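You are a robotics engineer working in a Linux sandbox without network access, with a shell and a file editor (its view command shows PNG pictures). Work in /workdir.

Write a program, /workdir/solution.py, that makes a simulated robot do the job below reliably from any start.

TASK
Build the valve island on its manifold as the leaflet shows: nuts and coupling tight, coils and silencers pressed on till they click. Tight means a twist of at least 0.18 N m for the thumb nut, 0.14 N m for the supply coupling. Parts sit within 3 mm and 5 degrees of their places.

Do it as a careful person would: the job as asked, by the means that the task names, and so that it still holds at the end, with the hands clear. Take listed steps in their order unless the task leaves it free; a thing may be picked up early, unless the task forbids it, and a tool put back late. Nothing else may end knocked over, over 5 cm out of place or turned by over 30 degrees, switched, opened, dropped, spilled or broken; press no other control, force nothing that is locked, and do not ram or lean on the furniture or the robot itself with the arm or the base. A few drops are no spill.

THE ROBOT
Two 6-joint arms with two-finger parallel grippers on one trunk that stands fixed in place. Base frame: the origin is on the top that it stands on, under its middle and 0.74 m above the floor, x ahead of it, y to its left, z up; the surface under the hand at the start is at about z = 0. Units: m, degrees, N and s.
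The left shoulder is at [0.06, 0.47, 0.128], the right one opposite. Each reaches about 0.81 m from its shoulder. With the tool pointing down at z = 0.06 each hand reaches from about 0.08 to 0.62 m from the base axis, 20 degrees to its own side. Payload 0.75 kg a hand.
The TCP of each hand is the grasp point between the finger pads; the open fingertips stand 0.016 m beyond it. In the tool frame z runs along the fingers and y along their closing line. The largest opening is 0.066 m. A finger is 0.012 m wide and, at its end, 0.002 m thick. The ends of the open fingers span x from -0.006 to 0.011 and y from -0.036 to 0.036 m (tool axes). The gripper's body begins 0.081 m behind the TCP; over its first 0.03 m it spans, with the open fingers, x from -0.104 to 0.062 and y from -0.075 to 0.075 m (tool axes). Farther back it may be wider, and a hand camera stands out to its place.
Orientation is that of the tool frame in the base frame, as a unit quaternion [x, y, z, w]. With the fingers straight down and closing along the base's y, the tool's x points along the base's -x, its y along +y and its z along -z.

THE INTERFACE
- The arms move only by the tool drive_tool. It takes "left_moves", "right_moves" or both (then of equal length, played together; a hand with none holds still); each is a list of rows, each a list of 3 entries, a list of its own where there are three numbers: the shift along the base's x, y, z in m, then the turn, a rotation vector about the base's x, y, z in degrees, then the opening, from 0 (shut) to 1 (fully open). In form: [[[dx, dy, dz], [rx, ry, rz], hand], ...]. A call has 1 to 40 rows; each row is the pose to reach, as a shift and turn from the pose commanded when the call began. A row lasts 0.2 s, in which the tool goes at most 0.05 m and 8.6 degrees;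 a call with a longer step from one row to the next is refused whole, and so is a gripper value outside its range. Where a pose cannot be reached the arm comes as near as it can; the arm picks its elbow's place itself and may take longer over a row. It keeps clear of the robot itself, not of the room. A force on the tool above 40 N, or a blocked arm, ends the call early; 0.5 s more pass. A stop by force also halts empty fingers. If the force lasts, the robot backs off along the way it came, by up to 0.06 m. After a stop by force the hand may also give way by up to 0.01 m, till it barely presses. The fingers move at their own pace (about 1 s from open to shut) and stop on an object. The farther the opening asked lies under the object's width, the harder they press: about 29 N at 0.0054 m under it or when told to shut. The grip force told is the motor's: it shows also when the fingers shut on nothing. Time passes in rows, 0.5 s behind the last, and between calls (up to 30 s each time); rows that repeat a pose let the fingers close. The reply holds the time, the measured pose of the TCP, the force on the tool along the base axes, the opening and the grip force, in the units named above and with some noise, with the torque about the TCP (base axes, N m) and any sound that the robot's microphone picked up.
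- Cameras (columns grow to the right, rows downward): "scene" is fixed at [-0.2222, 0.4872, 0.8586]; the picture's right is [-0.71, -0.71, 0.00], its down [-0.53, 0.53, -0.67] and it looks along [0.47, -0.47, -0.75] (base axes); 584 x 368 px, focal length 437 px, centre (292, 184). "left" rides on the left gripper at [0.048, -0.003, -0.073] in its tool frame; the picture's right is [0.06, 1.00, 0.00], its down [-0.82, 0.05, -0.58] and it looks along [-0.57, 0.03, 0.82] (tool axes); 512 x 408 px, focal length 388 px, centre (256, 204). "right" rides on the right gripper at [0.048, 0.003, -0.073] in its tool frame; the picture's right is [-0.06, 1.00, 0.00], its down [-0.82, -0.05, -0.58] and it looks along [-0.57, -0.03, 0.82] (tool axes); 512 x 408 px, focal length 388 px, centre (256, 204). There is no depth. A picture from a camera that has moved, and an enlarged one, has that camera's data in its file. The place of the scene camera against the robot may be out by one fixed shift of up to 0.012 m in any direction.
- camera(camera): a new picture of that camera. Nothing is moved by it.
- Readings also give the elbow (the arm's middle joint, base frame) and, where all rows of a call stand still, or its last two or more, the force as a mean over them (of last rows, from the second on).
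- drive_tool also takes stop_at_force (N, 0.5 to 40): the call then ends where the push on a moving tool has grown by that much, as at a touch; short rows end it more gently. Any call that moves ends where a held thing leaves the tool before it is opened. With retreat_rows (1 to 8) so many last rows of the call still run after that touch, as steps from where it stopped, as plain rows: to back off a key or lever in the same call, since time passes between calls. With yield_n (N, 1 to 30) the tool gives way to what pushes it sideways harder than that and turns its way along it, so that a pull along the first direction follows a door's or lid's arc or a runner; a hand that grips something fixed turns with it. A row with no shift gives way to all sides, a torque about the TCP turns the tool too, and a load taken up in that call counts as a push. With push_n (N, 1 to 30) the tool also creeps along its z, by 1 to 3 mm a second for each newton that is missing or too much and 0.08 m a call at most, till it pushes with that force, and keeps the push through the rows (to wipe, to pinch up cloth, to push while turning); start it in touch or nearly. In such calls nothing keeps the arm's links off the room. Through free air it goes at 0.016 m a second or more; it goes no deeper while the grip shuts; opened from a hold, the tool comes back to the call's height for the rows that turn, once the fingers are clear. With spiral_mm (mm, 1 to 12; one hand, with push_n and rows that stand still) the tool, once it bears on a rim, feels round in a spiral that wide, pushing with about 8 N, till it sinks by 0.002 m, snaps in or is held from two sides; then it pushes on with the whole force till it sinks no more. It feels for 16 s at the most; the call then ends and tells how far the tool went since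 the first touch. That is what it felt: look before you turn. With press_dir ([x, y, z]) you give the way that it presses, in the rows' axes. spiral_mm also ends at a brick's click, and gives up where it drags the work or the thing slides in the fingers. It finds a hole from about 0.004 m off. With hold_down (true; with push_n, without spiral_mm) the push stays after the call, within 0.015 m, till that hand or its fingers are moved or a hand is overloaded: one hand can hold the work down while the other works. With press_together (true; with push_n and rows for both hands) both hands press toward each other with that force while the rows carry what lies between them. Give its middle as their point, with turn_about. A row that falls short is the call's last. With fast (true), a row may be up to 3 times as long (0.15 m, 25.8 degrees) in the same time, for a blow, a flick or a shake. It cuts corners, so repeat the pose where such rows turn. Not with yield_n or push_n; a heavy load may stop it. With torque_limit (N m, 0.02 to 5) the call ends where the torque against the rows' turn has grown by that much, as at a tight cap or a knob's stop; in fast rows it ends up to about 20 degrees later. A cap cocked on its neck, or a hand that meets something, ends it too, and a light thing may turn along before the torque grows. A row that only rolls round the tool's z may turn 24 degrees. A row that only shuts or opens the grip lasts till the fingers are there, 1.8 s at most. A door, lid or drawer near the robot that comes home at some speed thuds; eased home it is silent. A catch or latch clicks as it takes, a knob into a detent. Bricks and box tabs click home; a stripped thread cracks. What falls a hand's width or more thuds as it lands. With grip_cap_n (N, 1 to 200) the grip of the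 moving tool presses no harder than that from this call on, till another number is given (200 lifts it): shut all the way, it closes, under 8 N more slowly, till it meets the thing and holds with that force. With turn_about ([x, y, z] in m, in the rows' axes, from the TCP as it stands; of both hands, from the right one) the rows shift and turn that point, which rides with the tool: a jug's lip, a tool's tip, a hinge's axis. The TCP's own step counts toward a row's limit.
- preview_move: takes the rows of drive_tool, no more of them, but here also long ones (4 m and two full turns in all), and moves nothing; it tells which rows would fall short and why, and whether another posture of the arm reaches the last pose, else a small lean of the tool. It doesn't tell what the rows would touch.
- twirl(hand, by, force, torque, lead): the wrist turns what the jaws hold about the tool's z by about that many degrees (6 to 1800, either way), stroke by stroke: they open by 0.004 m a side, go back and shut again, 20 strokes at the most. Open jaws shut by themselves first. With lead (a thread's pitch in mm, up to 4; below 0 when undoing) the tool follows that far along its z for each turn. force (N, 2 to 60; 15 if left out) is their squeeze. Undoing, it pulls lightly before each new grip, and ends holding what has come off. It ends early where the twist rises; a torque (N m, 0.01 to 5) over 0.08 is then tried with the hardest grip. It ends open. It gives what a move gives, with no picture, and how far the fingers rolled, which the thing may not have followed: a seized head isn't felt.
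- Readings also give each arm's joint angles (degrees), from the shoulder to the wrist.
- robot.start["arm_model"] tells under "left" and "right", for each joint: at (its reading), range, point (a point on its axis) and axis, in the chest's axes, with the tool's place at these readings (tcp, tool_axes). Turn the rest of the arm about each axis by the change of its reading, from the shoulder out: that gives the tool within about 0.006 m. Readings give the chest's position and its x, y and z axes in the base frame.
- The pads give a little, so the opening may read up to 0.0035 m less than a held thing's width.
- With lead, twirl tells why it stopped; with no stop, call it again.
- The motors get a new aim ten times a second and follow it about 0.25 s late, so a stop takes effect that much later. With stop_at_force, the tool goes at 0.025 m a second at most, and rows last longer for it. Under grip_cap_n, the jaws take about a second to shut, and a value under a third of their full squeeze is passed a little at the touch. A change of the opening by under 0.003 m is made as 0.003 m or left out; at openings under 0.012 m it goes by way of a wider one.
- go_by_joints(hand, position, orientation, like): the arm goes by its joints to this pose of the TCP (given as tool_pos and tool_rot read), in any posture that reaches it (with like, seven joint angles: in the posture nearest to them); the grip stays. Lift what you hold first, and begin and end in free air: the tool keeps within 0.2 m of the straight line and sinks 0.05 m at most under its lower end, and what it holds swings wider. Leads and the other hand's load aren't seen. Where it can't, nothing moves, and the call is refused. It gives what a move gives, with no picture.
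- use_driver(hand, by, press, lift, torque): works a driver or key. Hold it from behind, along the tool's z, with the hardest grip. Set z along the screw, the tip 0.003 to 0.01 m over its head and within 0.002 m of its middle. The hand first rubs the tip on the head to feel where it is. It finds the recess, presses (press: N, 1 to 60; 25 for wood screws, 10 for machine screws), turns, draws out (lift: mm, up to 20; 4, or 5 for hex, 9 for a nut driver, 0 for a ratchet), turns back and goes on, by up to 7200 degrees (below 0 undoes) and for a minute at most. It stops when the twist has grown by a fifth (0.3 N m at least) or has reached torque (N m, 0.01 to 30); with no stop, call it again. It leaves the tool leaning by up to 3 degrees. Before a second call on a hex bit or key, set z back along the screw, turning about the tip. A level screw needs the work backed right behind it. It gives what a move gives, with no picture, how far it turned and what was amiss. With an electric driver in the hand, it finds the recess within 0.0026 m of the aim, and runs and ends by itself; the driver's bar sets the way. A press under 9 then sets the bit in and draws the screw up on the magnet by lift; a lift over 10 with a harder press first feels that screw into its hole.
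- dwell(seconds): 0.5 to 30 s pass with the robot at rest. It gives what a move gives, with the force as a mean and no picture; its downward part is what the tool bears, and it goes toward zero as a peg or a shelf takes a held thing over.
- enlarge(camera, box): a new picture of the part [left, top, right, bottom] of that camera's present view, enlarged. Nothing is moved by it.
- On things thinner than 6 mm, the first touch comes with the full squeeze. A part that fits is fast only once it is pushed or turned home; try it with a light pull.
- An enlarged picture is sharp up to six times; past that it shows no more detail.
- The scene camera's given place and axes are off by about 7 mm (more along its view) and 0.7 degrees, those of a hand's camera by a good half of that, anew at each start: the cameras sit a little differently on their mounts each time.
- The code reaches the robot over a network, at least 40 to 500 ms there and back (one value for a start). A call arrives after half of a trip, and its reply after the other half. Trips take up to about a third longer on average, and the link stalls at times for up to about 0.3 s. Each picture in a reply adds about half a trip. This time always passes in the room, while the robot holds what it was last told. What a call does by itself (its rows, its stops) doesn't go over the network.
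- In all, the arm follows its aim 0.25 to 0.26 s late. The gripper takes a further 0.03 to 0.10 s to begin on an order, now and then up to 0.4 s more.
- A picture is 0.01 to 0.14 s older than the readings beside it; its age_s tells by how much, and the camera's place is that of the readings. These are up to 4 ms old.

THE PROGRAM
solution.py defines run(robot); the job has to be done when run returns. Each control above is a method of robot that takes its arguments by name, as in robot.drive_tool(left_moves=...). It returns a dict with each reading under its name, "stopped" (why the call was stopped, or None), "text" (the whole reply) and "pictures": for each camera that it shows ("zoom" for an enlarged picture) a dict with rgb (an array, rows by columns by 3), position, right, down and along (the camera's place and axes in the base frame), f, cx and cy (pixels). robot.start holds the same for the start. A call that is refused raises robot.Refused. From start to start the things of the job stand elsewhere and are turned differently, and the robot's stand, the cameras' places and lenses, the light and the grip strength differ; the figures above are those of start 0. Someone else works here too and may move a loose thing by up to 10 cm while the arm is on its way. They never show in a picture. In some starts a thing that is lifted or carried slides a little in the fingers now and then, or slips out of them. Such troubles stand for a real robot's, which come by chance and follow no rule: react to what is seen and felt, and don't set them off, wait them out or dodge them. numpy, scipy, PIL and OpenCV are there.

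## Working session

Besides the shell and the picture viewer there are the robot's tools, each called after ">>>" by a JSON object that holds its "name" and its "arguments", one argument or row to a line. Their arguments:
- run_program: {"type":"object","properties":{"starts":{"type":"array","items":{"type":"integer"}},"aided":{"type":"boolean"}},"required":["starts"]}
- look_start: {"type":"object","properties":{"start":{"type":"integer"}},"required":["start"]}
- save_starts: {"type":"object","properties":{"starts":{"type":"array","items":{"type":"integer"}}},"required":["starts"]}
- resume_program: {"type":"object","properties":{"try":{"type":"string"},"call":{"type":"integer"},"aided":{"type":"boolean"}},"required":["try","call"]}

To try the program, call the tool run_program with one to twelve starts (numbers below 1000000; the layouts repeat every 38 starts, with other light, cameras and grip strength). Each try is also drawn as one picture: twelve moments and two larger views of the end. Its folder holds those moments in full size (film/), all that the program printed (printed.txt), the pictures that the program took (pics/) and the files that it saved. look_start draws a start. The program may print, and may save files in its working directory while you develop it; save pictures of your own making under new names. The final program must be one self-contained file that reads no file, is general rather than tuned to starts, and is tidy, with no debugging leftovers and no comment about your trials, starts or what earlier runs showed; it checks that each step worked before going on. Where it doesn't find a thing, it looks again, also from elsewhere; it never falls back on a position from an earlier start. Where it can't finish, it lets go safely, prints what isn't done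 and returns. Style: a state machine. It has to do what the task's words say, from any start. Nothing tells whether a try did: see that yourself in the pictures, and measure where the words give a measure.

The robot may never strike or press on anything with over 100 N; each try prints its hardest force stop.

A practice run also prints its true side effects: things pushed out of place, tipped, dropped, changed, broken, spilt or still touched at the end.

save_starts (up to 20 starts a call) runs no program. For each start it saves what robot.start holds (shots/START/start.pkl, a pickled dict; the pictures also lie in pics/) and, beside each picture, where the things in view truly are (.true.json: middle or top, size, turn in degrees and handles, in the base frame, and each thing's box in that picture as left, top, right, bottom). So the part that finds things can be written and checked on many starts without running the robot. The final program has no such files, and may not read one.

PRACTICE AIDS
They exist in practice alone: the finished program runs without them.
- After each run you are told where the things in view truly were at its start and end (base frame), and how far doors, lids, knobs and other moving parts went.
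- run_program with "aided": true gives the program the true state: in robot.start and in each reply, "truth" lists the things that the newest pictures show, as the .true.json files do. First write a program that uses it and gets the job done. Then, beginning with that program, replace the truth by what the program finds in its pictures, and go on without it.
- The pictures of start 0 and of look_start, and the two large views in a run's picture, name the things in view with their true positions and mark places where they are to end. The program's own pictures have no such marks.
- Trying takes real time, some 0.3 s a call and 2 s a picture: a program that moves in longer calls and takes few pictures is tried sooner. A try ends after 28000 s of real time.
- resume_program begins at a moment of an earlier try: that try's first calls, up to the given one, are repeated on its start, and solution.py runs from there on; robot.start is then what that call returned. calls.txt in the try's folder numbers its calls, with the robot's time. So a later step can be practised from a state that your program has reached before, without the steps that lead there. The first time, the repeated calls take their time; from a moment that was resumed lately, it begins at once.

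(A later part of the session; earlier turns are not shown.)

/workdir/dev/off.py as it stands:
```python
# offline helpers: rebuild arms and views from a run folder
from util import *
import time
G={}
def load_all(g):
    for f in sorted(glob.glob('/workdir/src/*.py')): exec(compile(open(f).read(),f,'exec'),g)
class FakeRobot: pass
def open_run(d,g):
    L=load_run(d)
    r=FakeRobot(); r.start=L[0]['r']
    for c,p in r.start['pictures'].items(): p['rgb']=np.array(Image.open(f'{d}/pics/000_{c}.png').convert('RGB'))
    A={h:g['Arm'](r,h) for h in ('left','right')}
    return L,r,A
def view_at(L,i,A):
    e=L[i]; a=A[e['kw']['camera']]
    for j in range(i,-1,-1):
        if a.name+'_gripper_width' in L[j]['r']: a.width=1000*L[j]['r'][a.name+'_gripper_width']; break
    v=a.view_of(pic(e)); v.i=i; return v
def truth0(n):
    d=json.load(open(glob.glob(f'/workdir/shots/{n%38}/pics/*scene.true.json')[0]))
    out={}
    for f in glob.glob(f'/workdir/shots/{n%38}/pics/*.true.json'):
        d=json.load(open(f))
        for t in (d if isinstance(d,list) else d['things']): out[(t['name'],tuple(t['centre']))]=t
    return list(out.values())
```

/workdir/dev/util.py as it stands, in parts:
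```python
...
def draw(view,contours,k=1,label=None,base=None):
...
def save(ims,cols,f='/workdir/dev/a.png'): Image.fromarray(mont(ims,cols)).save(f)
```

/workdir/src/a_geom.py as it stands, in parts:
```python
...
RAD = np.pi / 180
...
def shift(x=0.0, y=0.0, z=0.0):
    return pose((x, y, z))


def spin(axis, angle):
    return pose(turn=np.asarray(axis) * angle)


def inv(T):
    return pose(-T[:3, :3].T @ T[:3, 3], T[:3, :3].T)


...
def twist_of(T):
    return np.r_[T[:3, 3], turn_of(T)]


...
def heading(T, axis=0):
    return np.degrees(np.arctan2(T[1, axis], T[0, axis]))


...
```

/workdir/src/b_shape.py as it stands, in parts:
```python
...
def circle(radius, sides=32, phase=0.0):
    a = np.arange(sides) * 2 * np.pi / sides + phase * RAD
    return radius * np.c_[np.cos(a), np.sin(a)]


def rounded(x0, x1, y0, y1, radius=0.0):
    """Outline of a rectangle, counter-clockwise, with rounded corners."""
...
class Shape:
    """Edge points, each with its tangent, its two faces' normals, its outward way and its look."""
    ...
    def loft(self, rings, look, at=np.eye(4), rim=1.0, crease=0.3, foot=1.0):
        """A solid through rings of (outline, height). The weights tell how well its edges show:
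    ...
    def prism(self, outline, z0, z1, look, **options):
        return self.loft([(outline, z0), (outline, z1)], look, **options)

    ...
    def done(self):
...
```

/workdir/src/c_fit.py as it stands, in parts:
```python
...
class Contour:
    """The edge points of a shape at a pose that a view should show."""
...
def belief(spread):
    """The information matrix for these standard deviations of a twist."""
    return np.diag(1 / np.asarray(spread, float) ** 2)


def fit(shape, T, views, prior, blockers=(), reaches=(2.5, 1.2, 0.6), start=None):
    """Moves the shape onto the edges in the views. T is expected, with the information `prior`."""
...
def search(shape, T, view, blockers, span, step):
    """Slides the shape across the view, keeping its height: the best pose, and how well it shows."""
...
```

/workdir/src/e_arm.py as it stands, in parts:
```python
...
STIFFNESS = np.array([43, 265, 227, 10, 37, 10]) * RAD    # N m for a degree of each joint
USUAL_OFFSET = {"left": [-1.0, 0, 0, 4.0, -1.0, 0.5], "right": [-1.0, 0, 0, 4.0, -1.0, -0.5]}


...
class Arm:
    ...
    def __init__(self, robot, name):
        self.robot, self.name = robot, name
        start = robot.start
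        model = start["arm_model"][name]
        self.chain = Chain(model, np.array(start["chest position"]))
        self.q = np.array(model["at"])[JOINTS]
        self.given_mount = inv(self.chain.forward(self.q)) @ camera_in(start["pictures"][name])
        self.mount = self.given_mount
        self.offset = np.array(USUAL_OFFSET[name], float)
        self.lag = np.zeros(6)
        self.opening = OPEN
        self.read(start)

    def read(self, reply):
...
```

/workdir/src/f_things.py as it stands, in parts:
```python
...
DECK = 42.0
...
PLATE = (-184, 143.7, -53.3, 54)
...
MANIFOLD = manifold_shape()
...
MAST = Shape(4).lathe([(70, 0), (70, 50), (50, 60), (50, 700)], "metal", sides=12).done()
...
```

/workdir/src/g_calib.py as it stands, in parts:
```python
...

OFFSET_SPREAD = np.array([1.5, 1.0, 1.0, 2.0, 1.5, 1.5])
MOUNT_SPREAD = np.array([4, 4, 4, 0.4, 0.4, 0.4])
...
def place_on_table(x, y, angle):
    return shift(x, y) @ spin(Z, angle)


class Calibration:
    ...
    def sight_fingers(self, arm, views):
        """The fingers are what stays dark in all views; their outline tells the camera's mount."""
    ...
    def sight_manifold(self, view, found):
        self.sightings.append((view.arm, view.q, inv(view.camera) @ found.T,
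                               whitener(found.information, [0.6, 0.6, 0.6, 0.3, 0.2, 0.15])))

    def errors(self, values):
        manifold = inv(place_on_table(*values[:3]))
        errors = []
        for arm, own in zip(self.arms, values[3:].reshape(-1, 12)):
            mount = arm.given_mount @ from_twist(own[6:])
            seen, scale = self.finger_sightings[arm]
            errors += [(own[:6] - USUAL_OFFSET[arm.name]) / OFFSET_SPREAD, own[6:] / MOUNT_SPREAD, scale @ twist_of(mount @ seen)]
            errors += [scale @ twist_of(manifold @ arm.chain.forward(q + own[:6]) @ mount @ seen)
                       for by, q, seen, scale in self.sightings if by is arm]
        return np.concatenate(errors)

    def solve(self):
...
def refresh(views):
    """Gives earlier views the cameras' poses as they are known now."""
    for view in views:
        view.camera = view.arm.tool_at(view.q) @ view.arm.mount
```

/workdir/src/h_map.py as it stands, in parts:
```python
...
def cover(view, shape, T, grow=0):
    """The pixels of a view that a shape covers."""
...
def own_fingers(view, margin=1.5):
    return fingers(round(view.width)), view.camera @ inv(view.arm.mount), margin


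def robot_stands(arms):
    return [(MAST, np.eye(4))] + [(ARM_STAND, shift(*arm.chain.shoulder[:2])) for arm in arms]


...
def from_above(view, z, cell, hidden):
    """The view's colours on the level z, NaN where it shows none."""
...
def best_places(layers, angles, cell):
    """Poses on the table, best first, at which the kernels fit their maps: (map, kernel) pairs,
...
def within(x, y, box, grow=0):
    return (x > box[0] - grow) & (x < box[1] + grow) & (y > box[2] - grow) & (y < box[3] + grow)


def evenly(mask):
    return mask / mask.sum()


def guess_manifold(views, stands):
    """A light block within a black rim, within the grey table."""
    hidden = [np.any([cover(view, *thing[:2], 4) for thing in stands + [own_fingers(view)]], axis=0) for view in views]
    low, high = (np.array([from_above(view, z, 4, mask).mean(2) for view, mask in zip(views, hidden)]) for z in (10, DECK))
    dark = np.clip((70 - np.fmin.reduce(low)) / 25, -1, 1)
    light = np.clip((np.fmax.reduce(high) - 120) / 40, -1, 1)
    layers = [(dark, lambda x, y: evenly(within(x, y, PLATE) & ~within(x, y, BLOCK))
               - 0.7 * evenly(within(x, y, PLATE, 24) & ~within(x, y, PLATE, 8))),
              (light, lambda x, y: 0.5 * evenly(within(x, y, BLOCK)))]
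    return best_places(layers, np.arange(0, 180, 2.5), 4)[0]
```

View /workdir/dev/a.png

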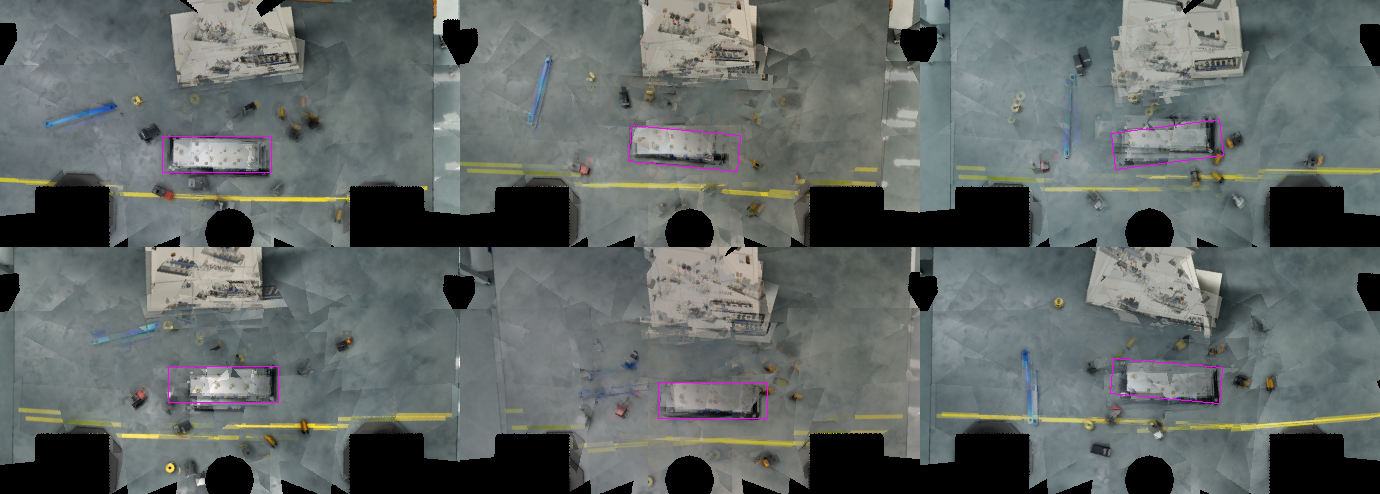

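```bash
cd /workdir && cat >> src/a_geom.py <<'EOF'


def adjoint(T):
    """Turns a twist in T's own frame into the same motion's twist in the outer frame."""
    R = T[:3, :3]
    return np.block([[R, np.cross(T[:3, 3], R.T).T * RAD], [np.zeros((3, 3)), R]])
EOF
cat >> src/g_calib.py <<'EOF'


def as_seen(view, T, place, turn):
    """The information on a known thing's pose, when the camera is out by about so much."""
    A = adjoint(inv(view.camera) @ T)
    return A.T @ belief([place] * 3 + [turn] * 3) @ A


def seek_manifold(view, guesses, blockers, span):
    """The best fit of the manifold within `span` of any of the guesses."""
    tries = [search(MANIFOLD, T, view, blockers, span, max(span / 18, 0.5)) + (T,) for T in guesses]
    fits = []
    for start, _, T in sorted(tries, key=lambda item: -item[1])[:3]:
        start = search(MANIFOLD, start, view, blockers, span / 5, max(span / 40, 0.3))[0]
        reaches = [r for r in (8, 5, 3, 2, 1.2, 0.7) if r <= max(span / 4, 2)]
        fits.append(fit(MANIFOLD, T, [view], as_seen(view, T, 2 + span / 4, 0.5 + span / 16), blockers, reaches, start))
    return max(fits, key=lambda f: f.amount)
EOF
cat > dev/t15.py <<'EOF'
from off import *
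load_all(globals())
ims=[]
for n in (6,8,12,13,14,15):
    L,r,A=open_run(f'runs/017_start{n}',globals())
    V=[view_at(L,i,A) for i,e in enumerate(L) if e['name']=='camera']
    cal=Calibration(list(A.values()))
    for a in A.values(): cal.sight_fingers(a,[v for v in V if v.arm is a])
    refresh(V); t1=time.time()
    st=robot_stands(A.values())
    T=guess_manifold(V,st)
    mid=shift(x=(PLATE[0]+PLATE[1])/2)
    for v in V:
        B=[own_fingers(v)]
        c=Contour(MANIFOLD,T,v,B)
        if c.weight.sum()<40: continue
        fs=[seek_manifold(v,[T@mid@spin(Z,fl+d)@inv(mid) for d in range(-9,10,3)],B,60) for fl in (0,180)]
        print(n,v.i,v.arm.name,round(c.weight.sum()),[(round(f.quality,2),round(f.amount)) for f in fs],twist_of(max(fs,key=lambda f:f.amount).T))
        f=max(fs,key=lambda f:f.amount)
        if n in(12,14): ims.append(draw(v,[Contour(MANIFOLD,f.T,v,B)],1,f'{n} {v.i} {f.quality:.2f}'))
    print(time.time()-t1)
save(ims,4)
EOF
python3 -W ignore dev/t15.py
```

```text
6 13 left 81 [(np.float64(0.51), 43), (np.float64(0.76), 65)] [246.92   6.22   9.8    1.06  -3.06 -90.92]
6 15 left 286 [(np.float64(0.63), 182), (np.float64(0.79), 229)] [237.33  -0.71  10.39  -0.72  -4.08 -91.44]
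6 17 left 218 [(np.float64(0.59), 118), (np.float64(0.81), 165)] [227.24  -3.77   5.96  -1.5   -2.64 -91.58]
6 19 left 88 [(np.float64(0.61), 50), (np.float64(0.85), 63)] [225.68  -3.56  17.52  -1.35  -2.83 -91.89]
6 32 right 238 [(np.float64(0.54), 116), (np.float64(0.74), 165)] [224.81  32.59  -0.2   -1.45   1.2  -90.28]
6 34 right 165 [(np.float64(0.62), 99), (np.float64(0.83), 147)] [222.23  24.38 -10.16  -2.46   1.25 -90.28]
6.268567323684692
8 9 left 44 [(np.float64(0.68), 23), (np.float64(0.71), 23)] [294.48  29.23  32.67  -1.82   3.67  88.99]
8 13 left 81 [(np.float64(0.56), 88), (np.float64(0.74), 103)] [286.04  -4.34  18.72  -1.71  -2.96 -89.33]
8 15 left 290 [(np.float64(0.46), 112), (np.float64(0.7), 188)] [272.25  -3.21  12.65  -4.56  -2.25 -89.69]
8 17 left 170 [(np.float64(0.48), 79), (np.float64(0.8), 132)] [261.52   1.36  -0.06  -5.08  -0.08 -90.1 ]
8 19 left 80 [(np.float64(0.47), 37), (np.float64(0.71), 55)] [263.44  -5.25  13.83  -4.26  -1.01 -90.26]
8 30 right 54 [(np.float64(0.37), 25), (np.float64(0.43), 24)] [276.9   87.04   0.78   3.56  -6.16  85.44]
8 32 right 255 [(np.float64(0.55), 92), (np.float64(0.73), 125)] [259.86  47.36   7.38  -1.87   7.32 -94.43]
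8 34 right 167 [(np.float64(0.46), 67), (np.float64(0.81), 117)] [254.89  25.16 -14.91  -5.06   6.64 -94.67]
8 36 right 54 [(np.float64(0.65), 19), (np.float64(0.68), 20)] [269.    38.37  -4.57   0.06   3.27 -95.4 ]
7.786389112472534
12 13 left 53 [(np.float64(0.25), 20), (np.float64(0.83), 41)] [276.32 -96.51  29.96  -5.68  -1.73 -88.75]
12 15 left 219 [(np.float64(0.57), 96), (np.float64(0.8), 153)] [260.55 -87.75   7.27  -4.98   1.56 -89.38]
12 17 left 138 [(np.float64(0.52), 72), (np.float64(0.83), 113)] [251.25 -78.83  -9.72  -4.74   2.93 -89.68]
12 26 right 62 [(np.float64(0.26), 18), (np.float64(0.53), 34)] [310.1  -59.46   4.19   2.65  -1.72 -90.42]
12 30 right 137 [(np.float64(0.64), 111), (np.float64(0.79), 111)] [299.49  -7.09  15.05   3.06  -1.56  89.26]
12 32 right 291 [(np.float64(0.47), 111), (np.float64(0.67), 178)] [291.12 -47.06   9.54   3.55   0.92 -90.86]
12 34 right 191 [(np.float64(0.53), 73), (np.float64(0.77), 121)] [286.45 -49.57   5.43   2.62   1.21 -91.26]
12 36 right 81 [(np.float64(0.33), 26), (np.float64(0.66), 54)] [295.12 -50.54  12.4    2.95   1.17 -91.17]
7.099133729934692
13 9 left 53 [(np.float64(0.22), 8), (np.float64(0.26), 11)] [243.56   6.79 -10.33  -6.24   7.57 -90.92]
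13 13 left 146 [(np.float64(0.59), 56), (np.float64(0.81), 65)] [277.43 -56.41  34.02  -5.73  -3.77 -89.77]
13 15 left 260 [(np.float64(0.47), 89), (np.float64(0.74), 159)] [258.84 -54.6   14.93  -5.59  -1.26 -90.6 ]
13 17 left 135 [(np.float64(0.47), 70), (np.float64(0.8), 111)] [246.6  -49.32   0.41  -6.     0.59 -90.97]
13 19 left 78 [(np.float64(0.62), 25), (np.float64(0.72), 27)] [241.65 -59.1   20.98  -6.82  -0.92 -91.65]
13 30 right 114 [(np.float64(0.54), 74), (np.float64(0.78), 83)] [295.65   4.6   19.09   3.86  -0.11 -90.56]
13 32 right 220 [(np.float64(0.54), 100), (np.float64(0.81), 178)] [286.97   5.93  11.61   3.57   1.22 -90.63]
13 34 right 125 [(np.float64(0.6), 68), (np.float64(0.82), 104)] [279.79   2.88   4.32   0.88   2.31 -90.87]
13 36 right 51 [(np.float64(0.56), 27), (np.float64(0.79), 34)] [285.89   4.93   8.71   0.54   0.88 -90.26]
8.125355958938599
14 15 left 214 [(np.float64(0.51), 79), (np.float64(0.74), 132)] [ 254.48 -113.56   25.92  -10.15    1.01  -84.92]
14 17 left 141 [(np.float64(0.43), 64), (np.float64(0.78), 102)] [241.39 -91.8   -0.49  -8.71   2.27 -84.72]
14 26 right 45 [(np.float64(0.31), 21), (np.float64(0.28), 23)] [260.82 -75.67   0.22   2.49  -0.98 -84.87]
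14 30 right 49 [(np.float64(0.46), 37), (np.float64(0.48), 36)] [256.26 -70.22   3.26   6.5    9.03  85.82]
14 32 right 288 [(np.float64(0.52), 126), (np.float64(0.69), 169)] [241.83 -59.06  -4.64  -4.01   8.92 -93.11]
14 34 right 250 [(np.float64(0.39), 96), (np.float64(0.77), 168)] [236.52 -82.66 -24.75  -6.41   6.77 -93.02]
14 36 right 107 [(np.float64(0.35), 40), (np.float64(0.67), 73)] [240.58 -63.94 -17.53  -4.33   7.4  -92.43]
6.6659255027771
15 13 left 125 [(np.float64(0.6), 73), (np.float64(0.78), 77)] [301.17 -82.68  14.46   1.96  -3.98 -91.39]
15 15 left 176 [(np.float64(0.54), 85), (np.float64(0.8), 144)] [295.96 -92.71  16.72   0.59  -3.73 -91.55]
15 17 left 104 [(np.float64(0.39), 47), (np.float64(0.81), 80)] [288.54 -98.55  16.65  -0.43  -2.67 -91.62]
15 26 right 64 [(np.float64(0.42), 27), (np.float64(0.45), 23)] [281.11 -25.41  -5.74   2.02   0.5   93.15]
15 30 right 206 [(np.float64(0.63), 118), (np.float64(0.81), 138)] [285.79 -63.21   7.83   1.04   0.38 -88.56]
15 32 right 265 [(np.float64(0.5), 122), (np.float64(0.72), 198)] [277.81 -61.24   2.3    0.47   1.79 -87.52]
15 34 right 155 [(np.float64(0.51), 79), (np.float64(0.82), 130)] [272.38 -60.61  -5.95  -1.92   2.13 -87.22]
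15 36 right 79 [(np.float64(0.5), 41), (np.float64(0.72), 66)] [260.52 -53.69  -2.89  -0.87   2.71 -86.42]
7.388566732406616
```

View /workdir/dev/a.png

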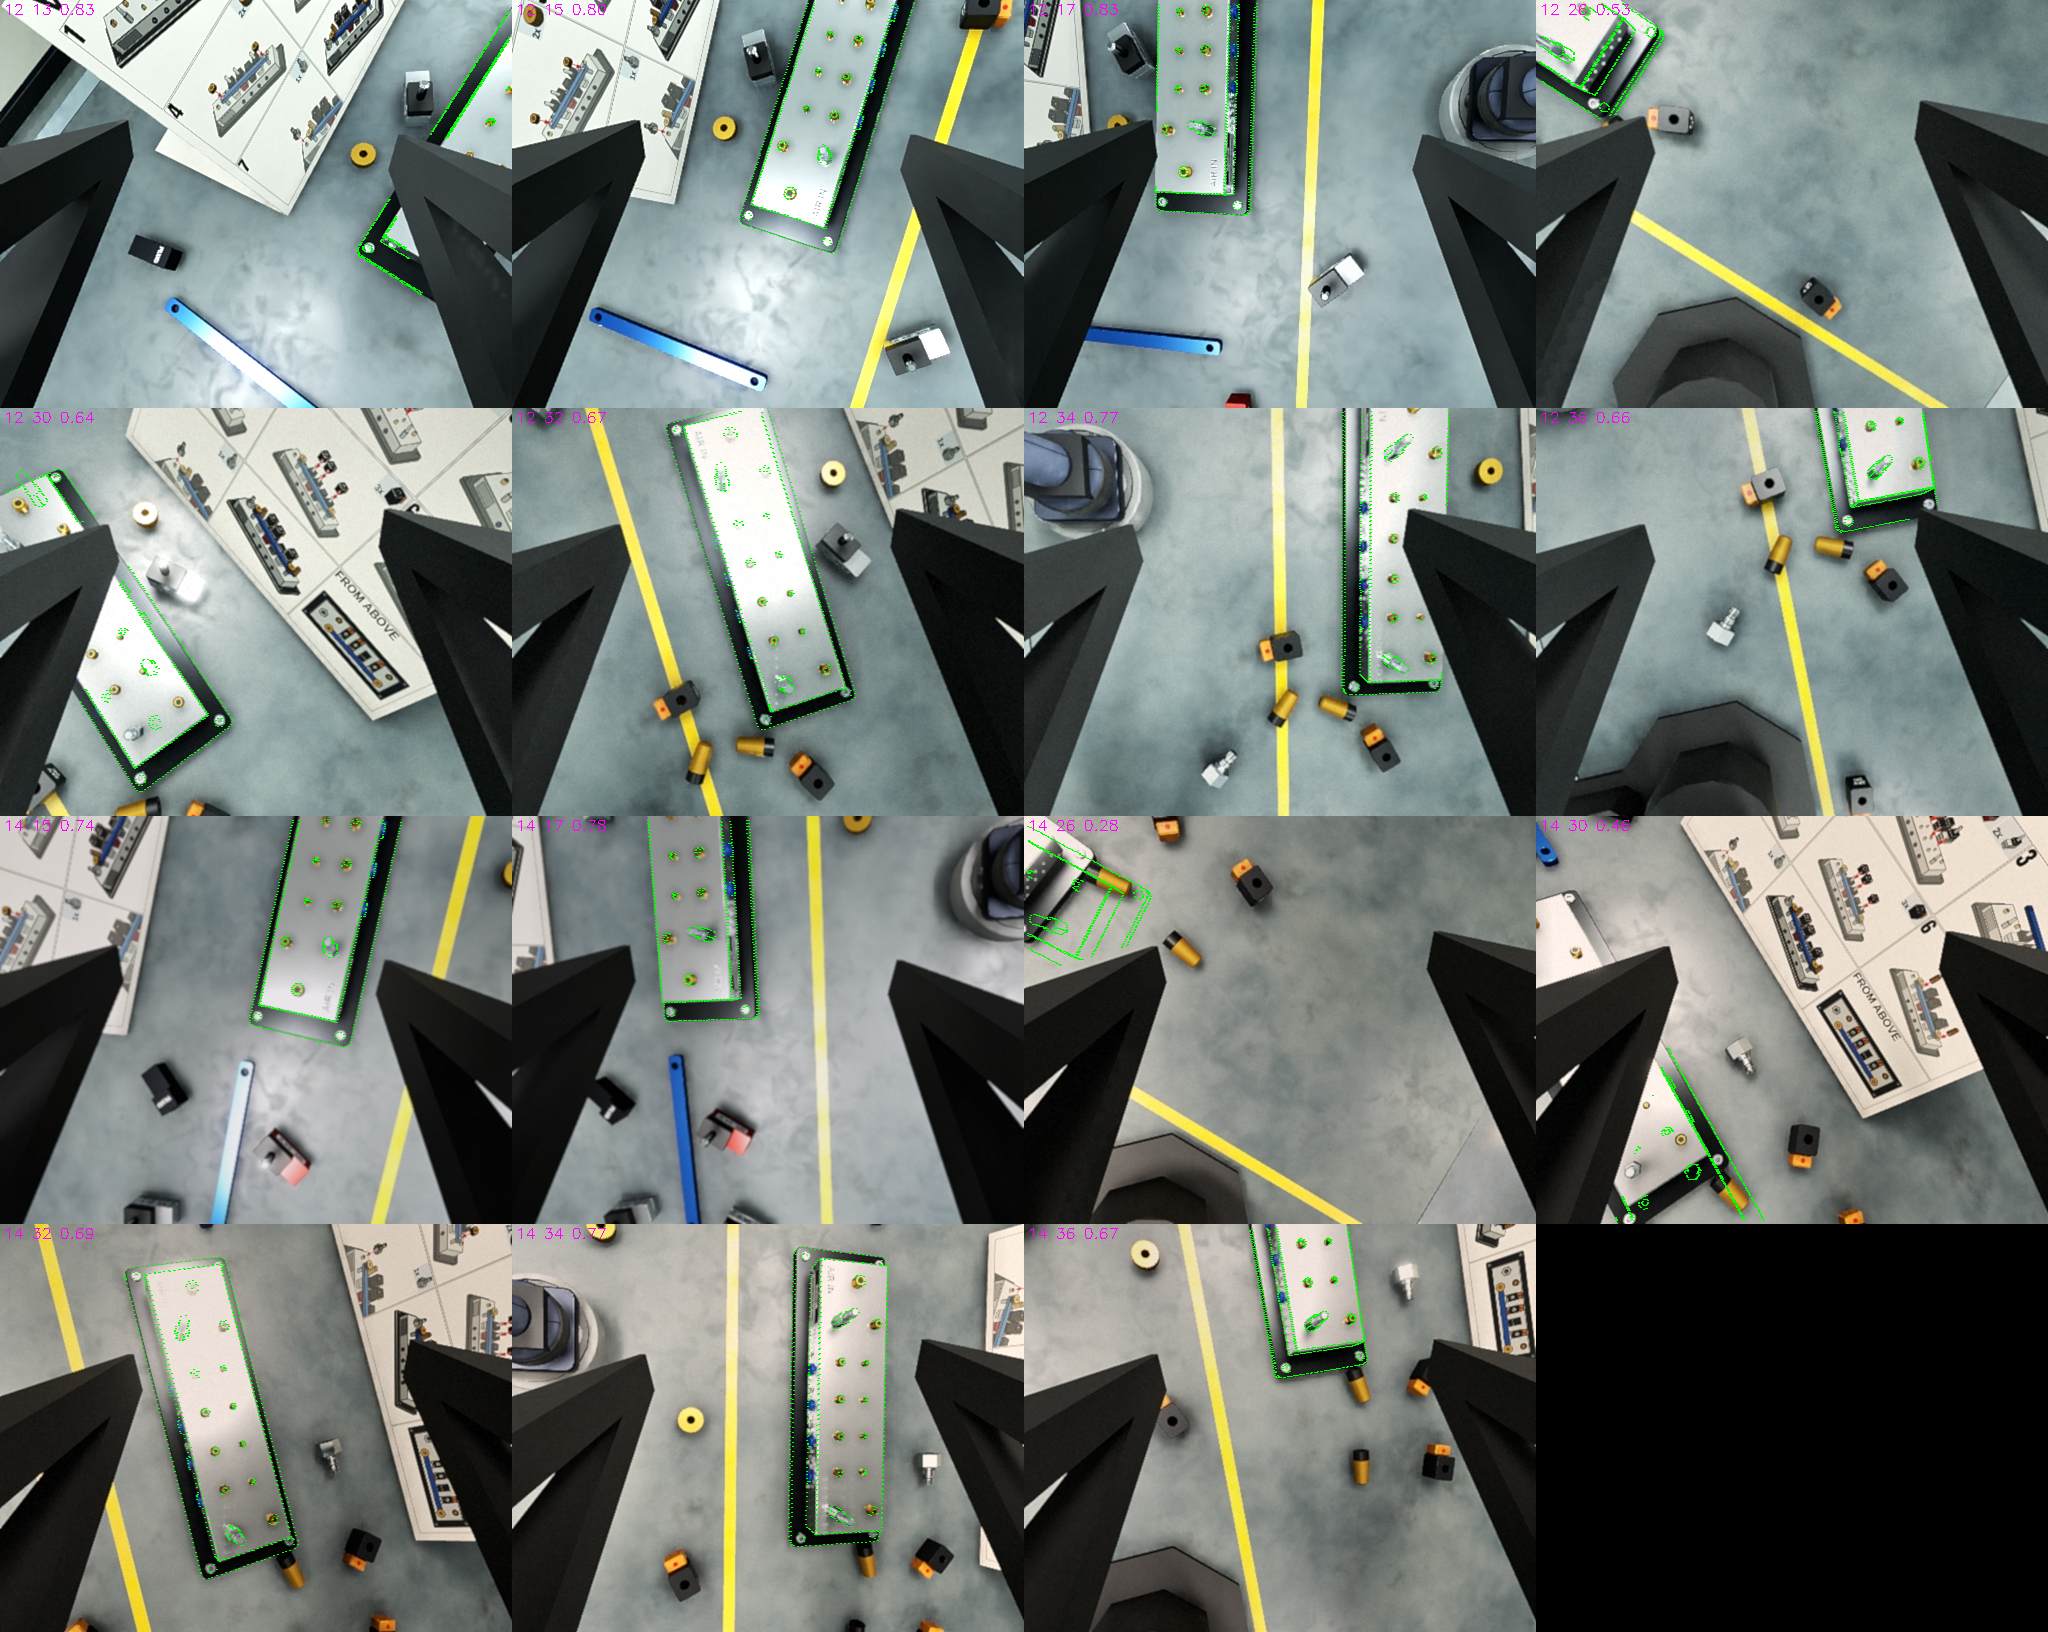

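```bash
cd /workdir && python3 - <<'EOF'
s=open('/workdir/src/e_arm.py').read()
s=s.replace('''USUAL_OFFSET = {"left": [-1.0, 0, 0, 4.0, -1.0, 0.5], "right": [-1.0, 0, 0, 4.0, -1.0, -0.5]}\n''','')
s=s.replace("self.offset = np.array(USUAL_OFFSET[name], float)","self.offset = np.zeros(6)")
open('/workdir/src/e_arm.py','w').write(s)
s=open('/workdir/src/g_calib.py').read()
s=s.replace("(own[:6] - USUAL_OFFSET[arm.name]) / OFFSET_SPREAD","own[:6] / OFFSET_SPREAD")
s=s.replace("np.array([1.5, 1.0, 1.0, 2.0, 1.5, 1.5])","np.array([1.5, 1.0, 1.0, 3.5, 2.5, 2.5])")
open('/workdir/src/g_calib.py','w').write(s)
EOF
cat > dev/t15.py <<'EOF'
from off import *
load_all(globals())
ims=[]
for n in (6,8,12,13,14,15):
    L,r,A=open_run(f'runs/017_start{n}',globals())
    V=[view_at(L,i,A) for i,e in enumerate(L) if e['name']=='camera']
    cal=Calibration(list(A.values()))
    for a in A.values(): cal.sight_fingers(a,[v for v in V if v.arm is a])
    refresh(V); t1=time.time()
    st=robot_stands(A.values())
    T=guess_manifold(V,st)
    mid=shift(x=(PLATE[0]+PLATE[1])/2)
    size=lambda v,T: Contour(MANIFOLD,T,v,[own_fingers(v)]).weight.sum()
    best=[v for a in A.values() for v in sorted((v for v in V if v.arm is a),key=lambda v:-size(v,T))[:2]]
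    fs=[[seek_manifold(v,[T@mid@spin(Z,fl+d)@inv(mid) for d in range(-9,10,3)],[own_fingers(v)],60) for v in best] for fl in (0,180)]
    fs=max(fs,key=lambda f:sum(x.amount for x in f))
    for v,f in zip(best,fs): cal.sight_manifold(v,f)
    cal.manifold=place_on_table(*fs[0].T[:2,3],heading(fs[0].T)); cal.solve(); refresh(V)
    print(n,[round(f.quality,2) for f in fs],twist_of(cal.manifold),A['left'].offset,A['right'].offset)
    cal.sightings=[]; used=[]
    for v in V:
        if size(v,cal.manifold)>50:
            f=seek_manifold(v,[cal.manifold],[own_fingers(v)],16)
            if f.quality>0.6: cal.sight_manifold(v,f); used.append((v,inv(v.camera)@f.T,f.quality))
    cal.solve(); refresh(V)
    print('   ',twist_of(cal.manifold),A['left'].offset,A['right'].offset,time.time()-t1)
    for v,s,q in used: print('      ',v.i,round(q,2),twist_of(inv(cal.manifold)@v.camera@s))
    hid=[np.any([cover(view, *thing[:2], 4) for thing in st + [own_fingers(view)]], axis=0) for view in V]
    M=np.array([from_above(v,0,3,m) for v,m in zip(V,hid)])
    im=np.nan_to_num(np.nanmedian(M,0)).clip(0,255).astype(np.uint8).copy()
    for t in truth0(n):
        cv2.circle(im,tuple(int(round(x)) for x in ((np.array(t['centre'][:2])*1000-[TABLE[0],TABLE[2]])/3)[::-1]),1,(255,0,255),-1)
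    ims.append(im[::-1,::-1])
save(ims,3)
EOF
python3 -W ignore dev/t15.py
```

```text
6 [np.float64(0.79), np.float64(0.81), np.float64(0.74), np.float64(0.83)] [240.11  31.63   0.     0.     0.   -89.22] [-1.84 -0.36  0.15  2.29  2.34  2.06] [ 0.02 -0.33  0.23  1.45 -2.06 -1.17]
    [241.33  31.33   0.     0.     0.   -89.28] [-1.3  -0.64  0.74  1.42  1.77  2.53] [ 0.04 -0.29  0.25  1.28 -2.09 -1.12] 5.4453301429748535
       13 0.79 [ 0.29  0.84  2.08  0.83  0.42 -0.12]
       15 0.79 [ 0.34  0.97  0.05  1.67  0.   -0.02]
       17 0.81 [-0.54  0.06 -2.04  1.19  0.38  0.09]
       19 0.85 [-0.67 -0.39 -0.81  0.77  0.19 -0.01]
       32 0.74 [-0.34  1.17  1.41  1.31 -0.34  0.01]
       34 0.84 [ 0.73 -0.49 -1.35  0.59 -0.21 -0.05]
8 [np.float64(0.7), np.float64(0.8), np.float64(0.73), np.float64(0.82)] [292.95  33.06   0.     0.     0.   -89.6 ] [-0.4   0.09  0.19 -0.66  1.62  0.59] [ 0.99  0.29  0.36 -0.91 -1.83 -5.54]
    [293.87  31.8    0.     0.     0.   -89.47] [-0.24  0.25  0.23 -0.95  1.33  0.95] [ 1.25  0.29  0.5  -1.36 -1.83 -5.29] 5.565619230270386
       13 0.83 [ 0.05  0.8   0.62  1.57  0.52 -0.16]
       15 0.7 [ 0.25  0.39  0.31  1.12 -0.01  0.1 ]
       17 0.8 [-0.55  0.03 -1.71  0.37  0.19  0.04]
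       19 0.71 [-0.28  0.26 -0.95  0.4   0.17  0.12]
       30 0.79 [ 1.03  0.97  3.12  1.6  -0.2   0.3 ]
       32 0.73 [-0.12 -0.05  0.39  1.45 -0.27 -0.08]
       34 0.81 [ 0.56  0.47 -1.95  0.21 -0.51 -0.31]
12 [np.float64(0.8), np.float64(0.83), np.float64(0.67), np.float64(0.77)] [288.38 -70.3    0.    -0.    -0.   -90.26] [ 1.06 -0.29  0.58 -1.99 -1.15  0.69] [-1.84  0.31 -0.17  4.45  1.74 -2.26]
    [290.54 -69.98   0.    -0.    -0.   -90.39] [ 1.49 -0.37  0.91 -2.84 -1.4   1.05] [-1.84  0.61 -0.33  4.14  1.61 -2.09] 5.7556657791137695
       13 0.83 [-0.27  0.65  3.33  1.06 -0.26 -0.09]
       15 0.8 [-0.11  0.44 -0.    1.16  0.59  0.05]
       17 0.83 [-0.57 -0.29 -0.94  0.81  0.14  0.08]
       26 0.62 [-0.26  0.55 -1.72  0.75 -0.14 -0.23]
       30 0.79 [-0.39  1.59  1.5   1.32 -0.53  0.1 ]
       32 0.67 [-0.29  0.36  0.4   0.95  0.02  0.08]
       34 0.76 [ 0.3  -0.21 -1.09  0.52 -0.38 -0.18]
       36 0.66 [ 1.05  0.15 -2.35  0.33 -0.37 -0.14]
13 [np.float64(0.75), np.float64(0.8), np.float64(0.81), np.float64(0.82)] [287.35 -17.02   0.     0.     0.   -89.97] [ 0.01 -0.09  0.27 -2.07  1.4   1.4 ] [-0.45  0.15  0.14  2.28  1.16 -0.86]
    [289.   -17.61   0.    -0.    -0.   -90.04] [ 0.72  0.11  0.31 -3.09  1.25  2.06] [-0.35  0.17  0.27  1.97  1.03 -0.62] 4.9961018562316895
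       13 0.79 [-0.16  0.57  2.43  0.68 -0.17 -0.09]
       15 0.74 [ 0.16  0.27 -0.26  1.17  0.31  0.02]
       17 0.8 [-0.63  0.08 -1.14  0.87  0.25  0.08]
       30 0.77 [ 0.49  1.03  1.55  1.84 -0.62  0.18]
       32 0.8 [-0.28  0.5  -0.11  1.94 -0.04 -0.03]
       34 0.82 [ 0.86 -0.08 -1.59  0.44 -0.59 -0.32]
14 [np.float64(0.74), np.float64(0.78), np.float64(0.69), np.float64(0.78)] [294.84 -67.6    0.     0.     0.   -88.75] [ 0.09  0.18  0.57 -2.96  0.6  -4.36] [ 2.    0.46 -0.29 -3.08 -2.61 -4.16]
    [296.88 -66.64   0.     0.     0.   -88.83] [ 0.47  0.09  0.95 -3.74  0.35 -3.98] [ 2.44  0.7  -0.27 -3.9  -2.87 -3.59] 5.052645683288574
       13 0.83 [-0.77  0.46  2.35  0.58  0.11 -0.15]
       15 0.73 [ 0.08  0.51 -0.26  0.71  0.37  0.04]
       17 0.79 [-0.68 -0.27 -0.75  1.04  0.09  0.1 ]
       30 0.78 [ 0.02  1.23  1.09  1.77 -0.25 -0.  ]
       32 0.69 [-0.51  0.11  0.59  1.    0.11  0.05]
       34 0.78 [-0.08 -0.1  -0.95  0.57 -0.24 -0.06]
       36 0.78 [ 0.92  1.03 -3.89  0.39 -0.34 -0.08]
15 [np.float64(0.8), np.float64(0.78), np.float64(0.72), np.float64(0.81)] [290.35 -71.83   0.     0.     0.   -89.68] [-1.3   0.49  0.04  3.5   1.59  2.75] [ 0.13  0.07  0.46 -0.23 -0.98  2.95]
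    [293.44 -68.54   0.     0.     0.   -89.49] [-1.69  0.23  0.15  3.49  1.72  2.48] [ 0.91  0.45  0.13 -1.27 -1.38  3.48] 4.6325843334198
       13 0.78 [-0.51  0.29  1.05  0.82  0.14 -0.1 ]
       15 0.8 [ 0.18  0.42 -0.45  0.64  0.27  0.1 ]
       17 0.8 [-0.59  0.26 -1.56  0.32  0.62  0.19]
       30 0.79 [-0.11  1.3   1.05  1.66 -0.6   0.1 ]
       32 0.72 [-0.35  0.18  0.65  1.29  0.12  0.05]
       34 0.81 [ 0.29 -0.07 -1.14  0.39 -0.37 -0.16]
       36 0.72 [ 0.49  0.47 -3.08  0.36 -0.23 -0.07]
```

View /workdir/dev/a.png

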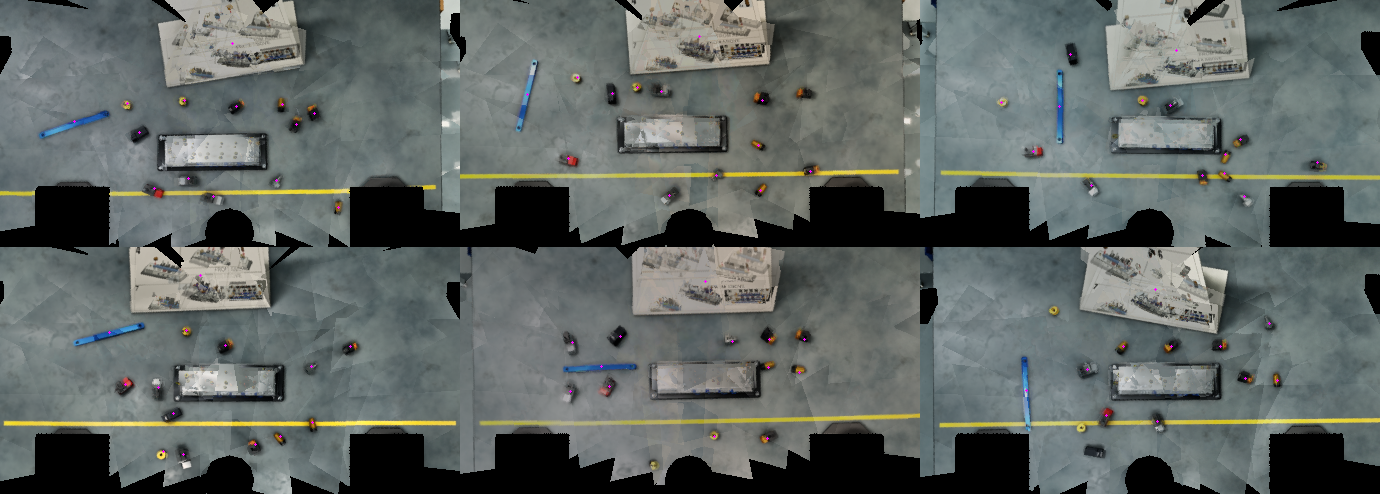

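```bash
cd /workdir && cat >> src/h_map.py <<'EOF'


def guess_leaflet(views, things):
    """Paper, lighter and warmer than the table, that begins at a straight foot."""
    maps = [from_above(view, 0, 4, covered(view, things, 4)) for view in views]
    colour = np.ma.median(np.ma.masked_invalid(maps), axis=0).filled(np.nan)
    colour = colour / np.nanmedian(colour, axis=(0, 1))
    paper = np.clip(2 * (colour[..., 0] - 1.15) + 6 * (colour[..., 0] - colour[..., 2] - 0.08), -1, 1)
    face = (-210, 210, 0, 40)
    layers = [(paper, lambda x, y: evenly(within(x, y, face)) - 0.7 * evenly(within(x, y, (-210, 210, -30, 0)))
               - 0.3 * evenly(within(x, y, (-240, 240, -30, 30)) & (np.abs(x) > 210)))]
    return best_places(layers, np.arange(-150, -30, 1.5), 4)[0]
EOF
python3 - <<'EOF'
s=open('/workdir/src/h_map.py').read()
s=s.replace('''    hidden = [np.any([cover(view, *thing[:2], 4) for thing in stands + [own_fingers(view)]], axis=0) for view in views]
    low, high = (np.array([from_above(view, z, 4, mask).mean(2) for view, mask in zip(views, hidden)]) for z in (10, DECK))''',
'''    low, high = (np.array([from_above(view, z, 4, covered(view, stands, 4)).mean(2) for view in views]) for z in (10, DECK))''')
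s=s.replace('''def robot_stands(arms):''','''def covered(view, things, grow):
    return np.any([cover(view, shape, T, grow) for shape, T, *_ in things + [own_fingers(view)]], axis=0)


def robot_stands(arms):''')
open('/workdir/src/h_map.py','w').write(s)
EOF
cat >> dev/off.py <<'EOF'
def calibrated(d,g):
    globals().update(g)
    L,r,A=open_run(d,g)
    V=[view_at(L,i,A) for i,e in enumerate(L) if e['name']=='camera'][:16]
    cal=Calibration(list(A.values()))
    for a in A.values(): cal.sight_fingers(a,[v for v in V if v.arm is a])
    refresh(V)
    st=robot_stands(A.values())
    T=guess_manifold(V,st)
    mid=shift(x=(PLATE[0]+PLATE[1])/2)
    size=lambda v,T: Contour(MANIFOLD,T,v,[own_fingers(v)]).weight.sum()
    best=[v for a in A.values() for v in sorted((v for v in V if v.arm is a),key=lambda v:-size(v,T))[:2]]
    fs=[[seek_manifold(v,[T@mid@spin(Z,fl+d)@inv(mid) for d in range(-9,10,3)],[own_fingers(v)],60) for v in best] for fl in (0,180)]
    fs=max(fs,key=lambda f:sum(x.amount for x in f))
    for v,f in zip(best,fs): cal.sight_manifold(v,f)
    cal.manifold=place_on_table(*fs[0].T[:2,3],heading(fs[0].T)); cal.solve(); refresh(V)
    cal.sightings=[]
    for v in V:
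        if size(v,cal.manifold)>50:
            f=seek_manifold(v,[cal.manifold],[own_fingers(v)],16)
            if f.quality>0.6: cal.sight_manifold(v,f)
    cal.solve(); refresh(V)
    return L,A,V,cal,st
EOF
cat > dev/t16.py <<'EOF'
from off import *
load_all(globals())
ims=[]
for n in (6,8,12,13,14,15):
    L,A,V,cal,st=calibrated(f'runs/017_start{n}',globals())
    T=guess_leaflet(V,st+[(MANIFOLD,cal.manifold)])
    t=[t for t in truth0(n) if t['name']=='leaflet'][0]
    Tt=shift(*np.multiply(t['centre'][:2],1000))@spin(Z,t['yaw'])@shift(y=-96.5)
    out=[]
    for lean in (10,15,20,25,30,35):
        top=265*np.tan(lean*RAD)
        S=Shape(4).loft([(rounded(-210, 210, 0, 4), 0), (rounded(-210, 210, top, top+4), 265)], "white",crease=0).done()
        f=fit(S,T,V,belief([10,10,2,0.3,0.3,3]),[],(15,10,6))
        out.append(round(f.quality,2))
    print(n,twist_of(inv(Tt)@T),out)
    if n in (6,15):
        S=Shape(4).loft([(rounded(-210, 210, 0, 4), 0), (rounded(-210, 210, 96,100), 265)], "white",crease=0).prism(rounded(-210,210,0,193),0,3,"white").done()
        for k in (3,4,11,12): ims.append(draw(V[k],[Contour(S,Tt,V[k])]))
        for k in (6,14): ims.append(draw(V[k],[Contour(MAST,np.eye(4),V[k])]))
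save([cv2.resize(i,None,fx=.75,fy=.75,interpolation=cv2.INTER_AREA) for i in ims],4)
EOF
python3 -W ignore dev/t16.py
```

```text
6 [-8.05 -5.5   0.    0.    0.   -1.5 ] [np.float64(0.54), np.float64(0.53), np.float64(0.56), np.float64(0.54), np.float64(0.52), np.float64(0.5)]
8 [-1.78 -0.61  0.    0.    0.    0.5 ] [np.float64(0.63), np.float64(0.65), np.float64(0.66), np.float64(0.67), np.float64(0.67), np.float64(0.67)]
12 [ 0.25 -3.9   0.    0.    0.   -0.5 ] [np.float64(0.56), np.float64(0.59), np.float64(0.59), np.float64(0.63), np.float64(0.64), np.float64(0.63)]
13 [-6.66 -8.33  0.    0.    0.   -2.  ] [np.float64(0.66), np.float64(0.69), np.float64(0.7), np.float64(0.71), np.float64(0.71), np.float64(0.71)]
14 [-5.   0.5  0.   0.   0.   0. ] [np.float64(0.65), np.float64(0.69), np.float64(0.71), np.float64(0.72), np.float64(0.72), np.float64(0.71)]
15 [-4.07 -3.11  0.    0.    0.    0.5 ] [np.float64(0.6), np.float64(0.59), np.float64(0.62), np.float64(0.67), np.float64(0.67), np.float64(0.66)]
```

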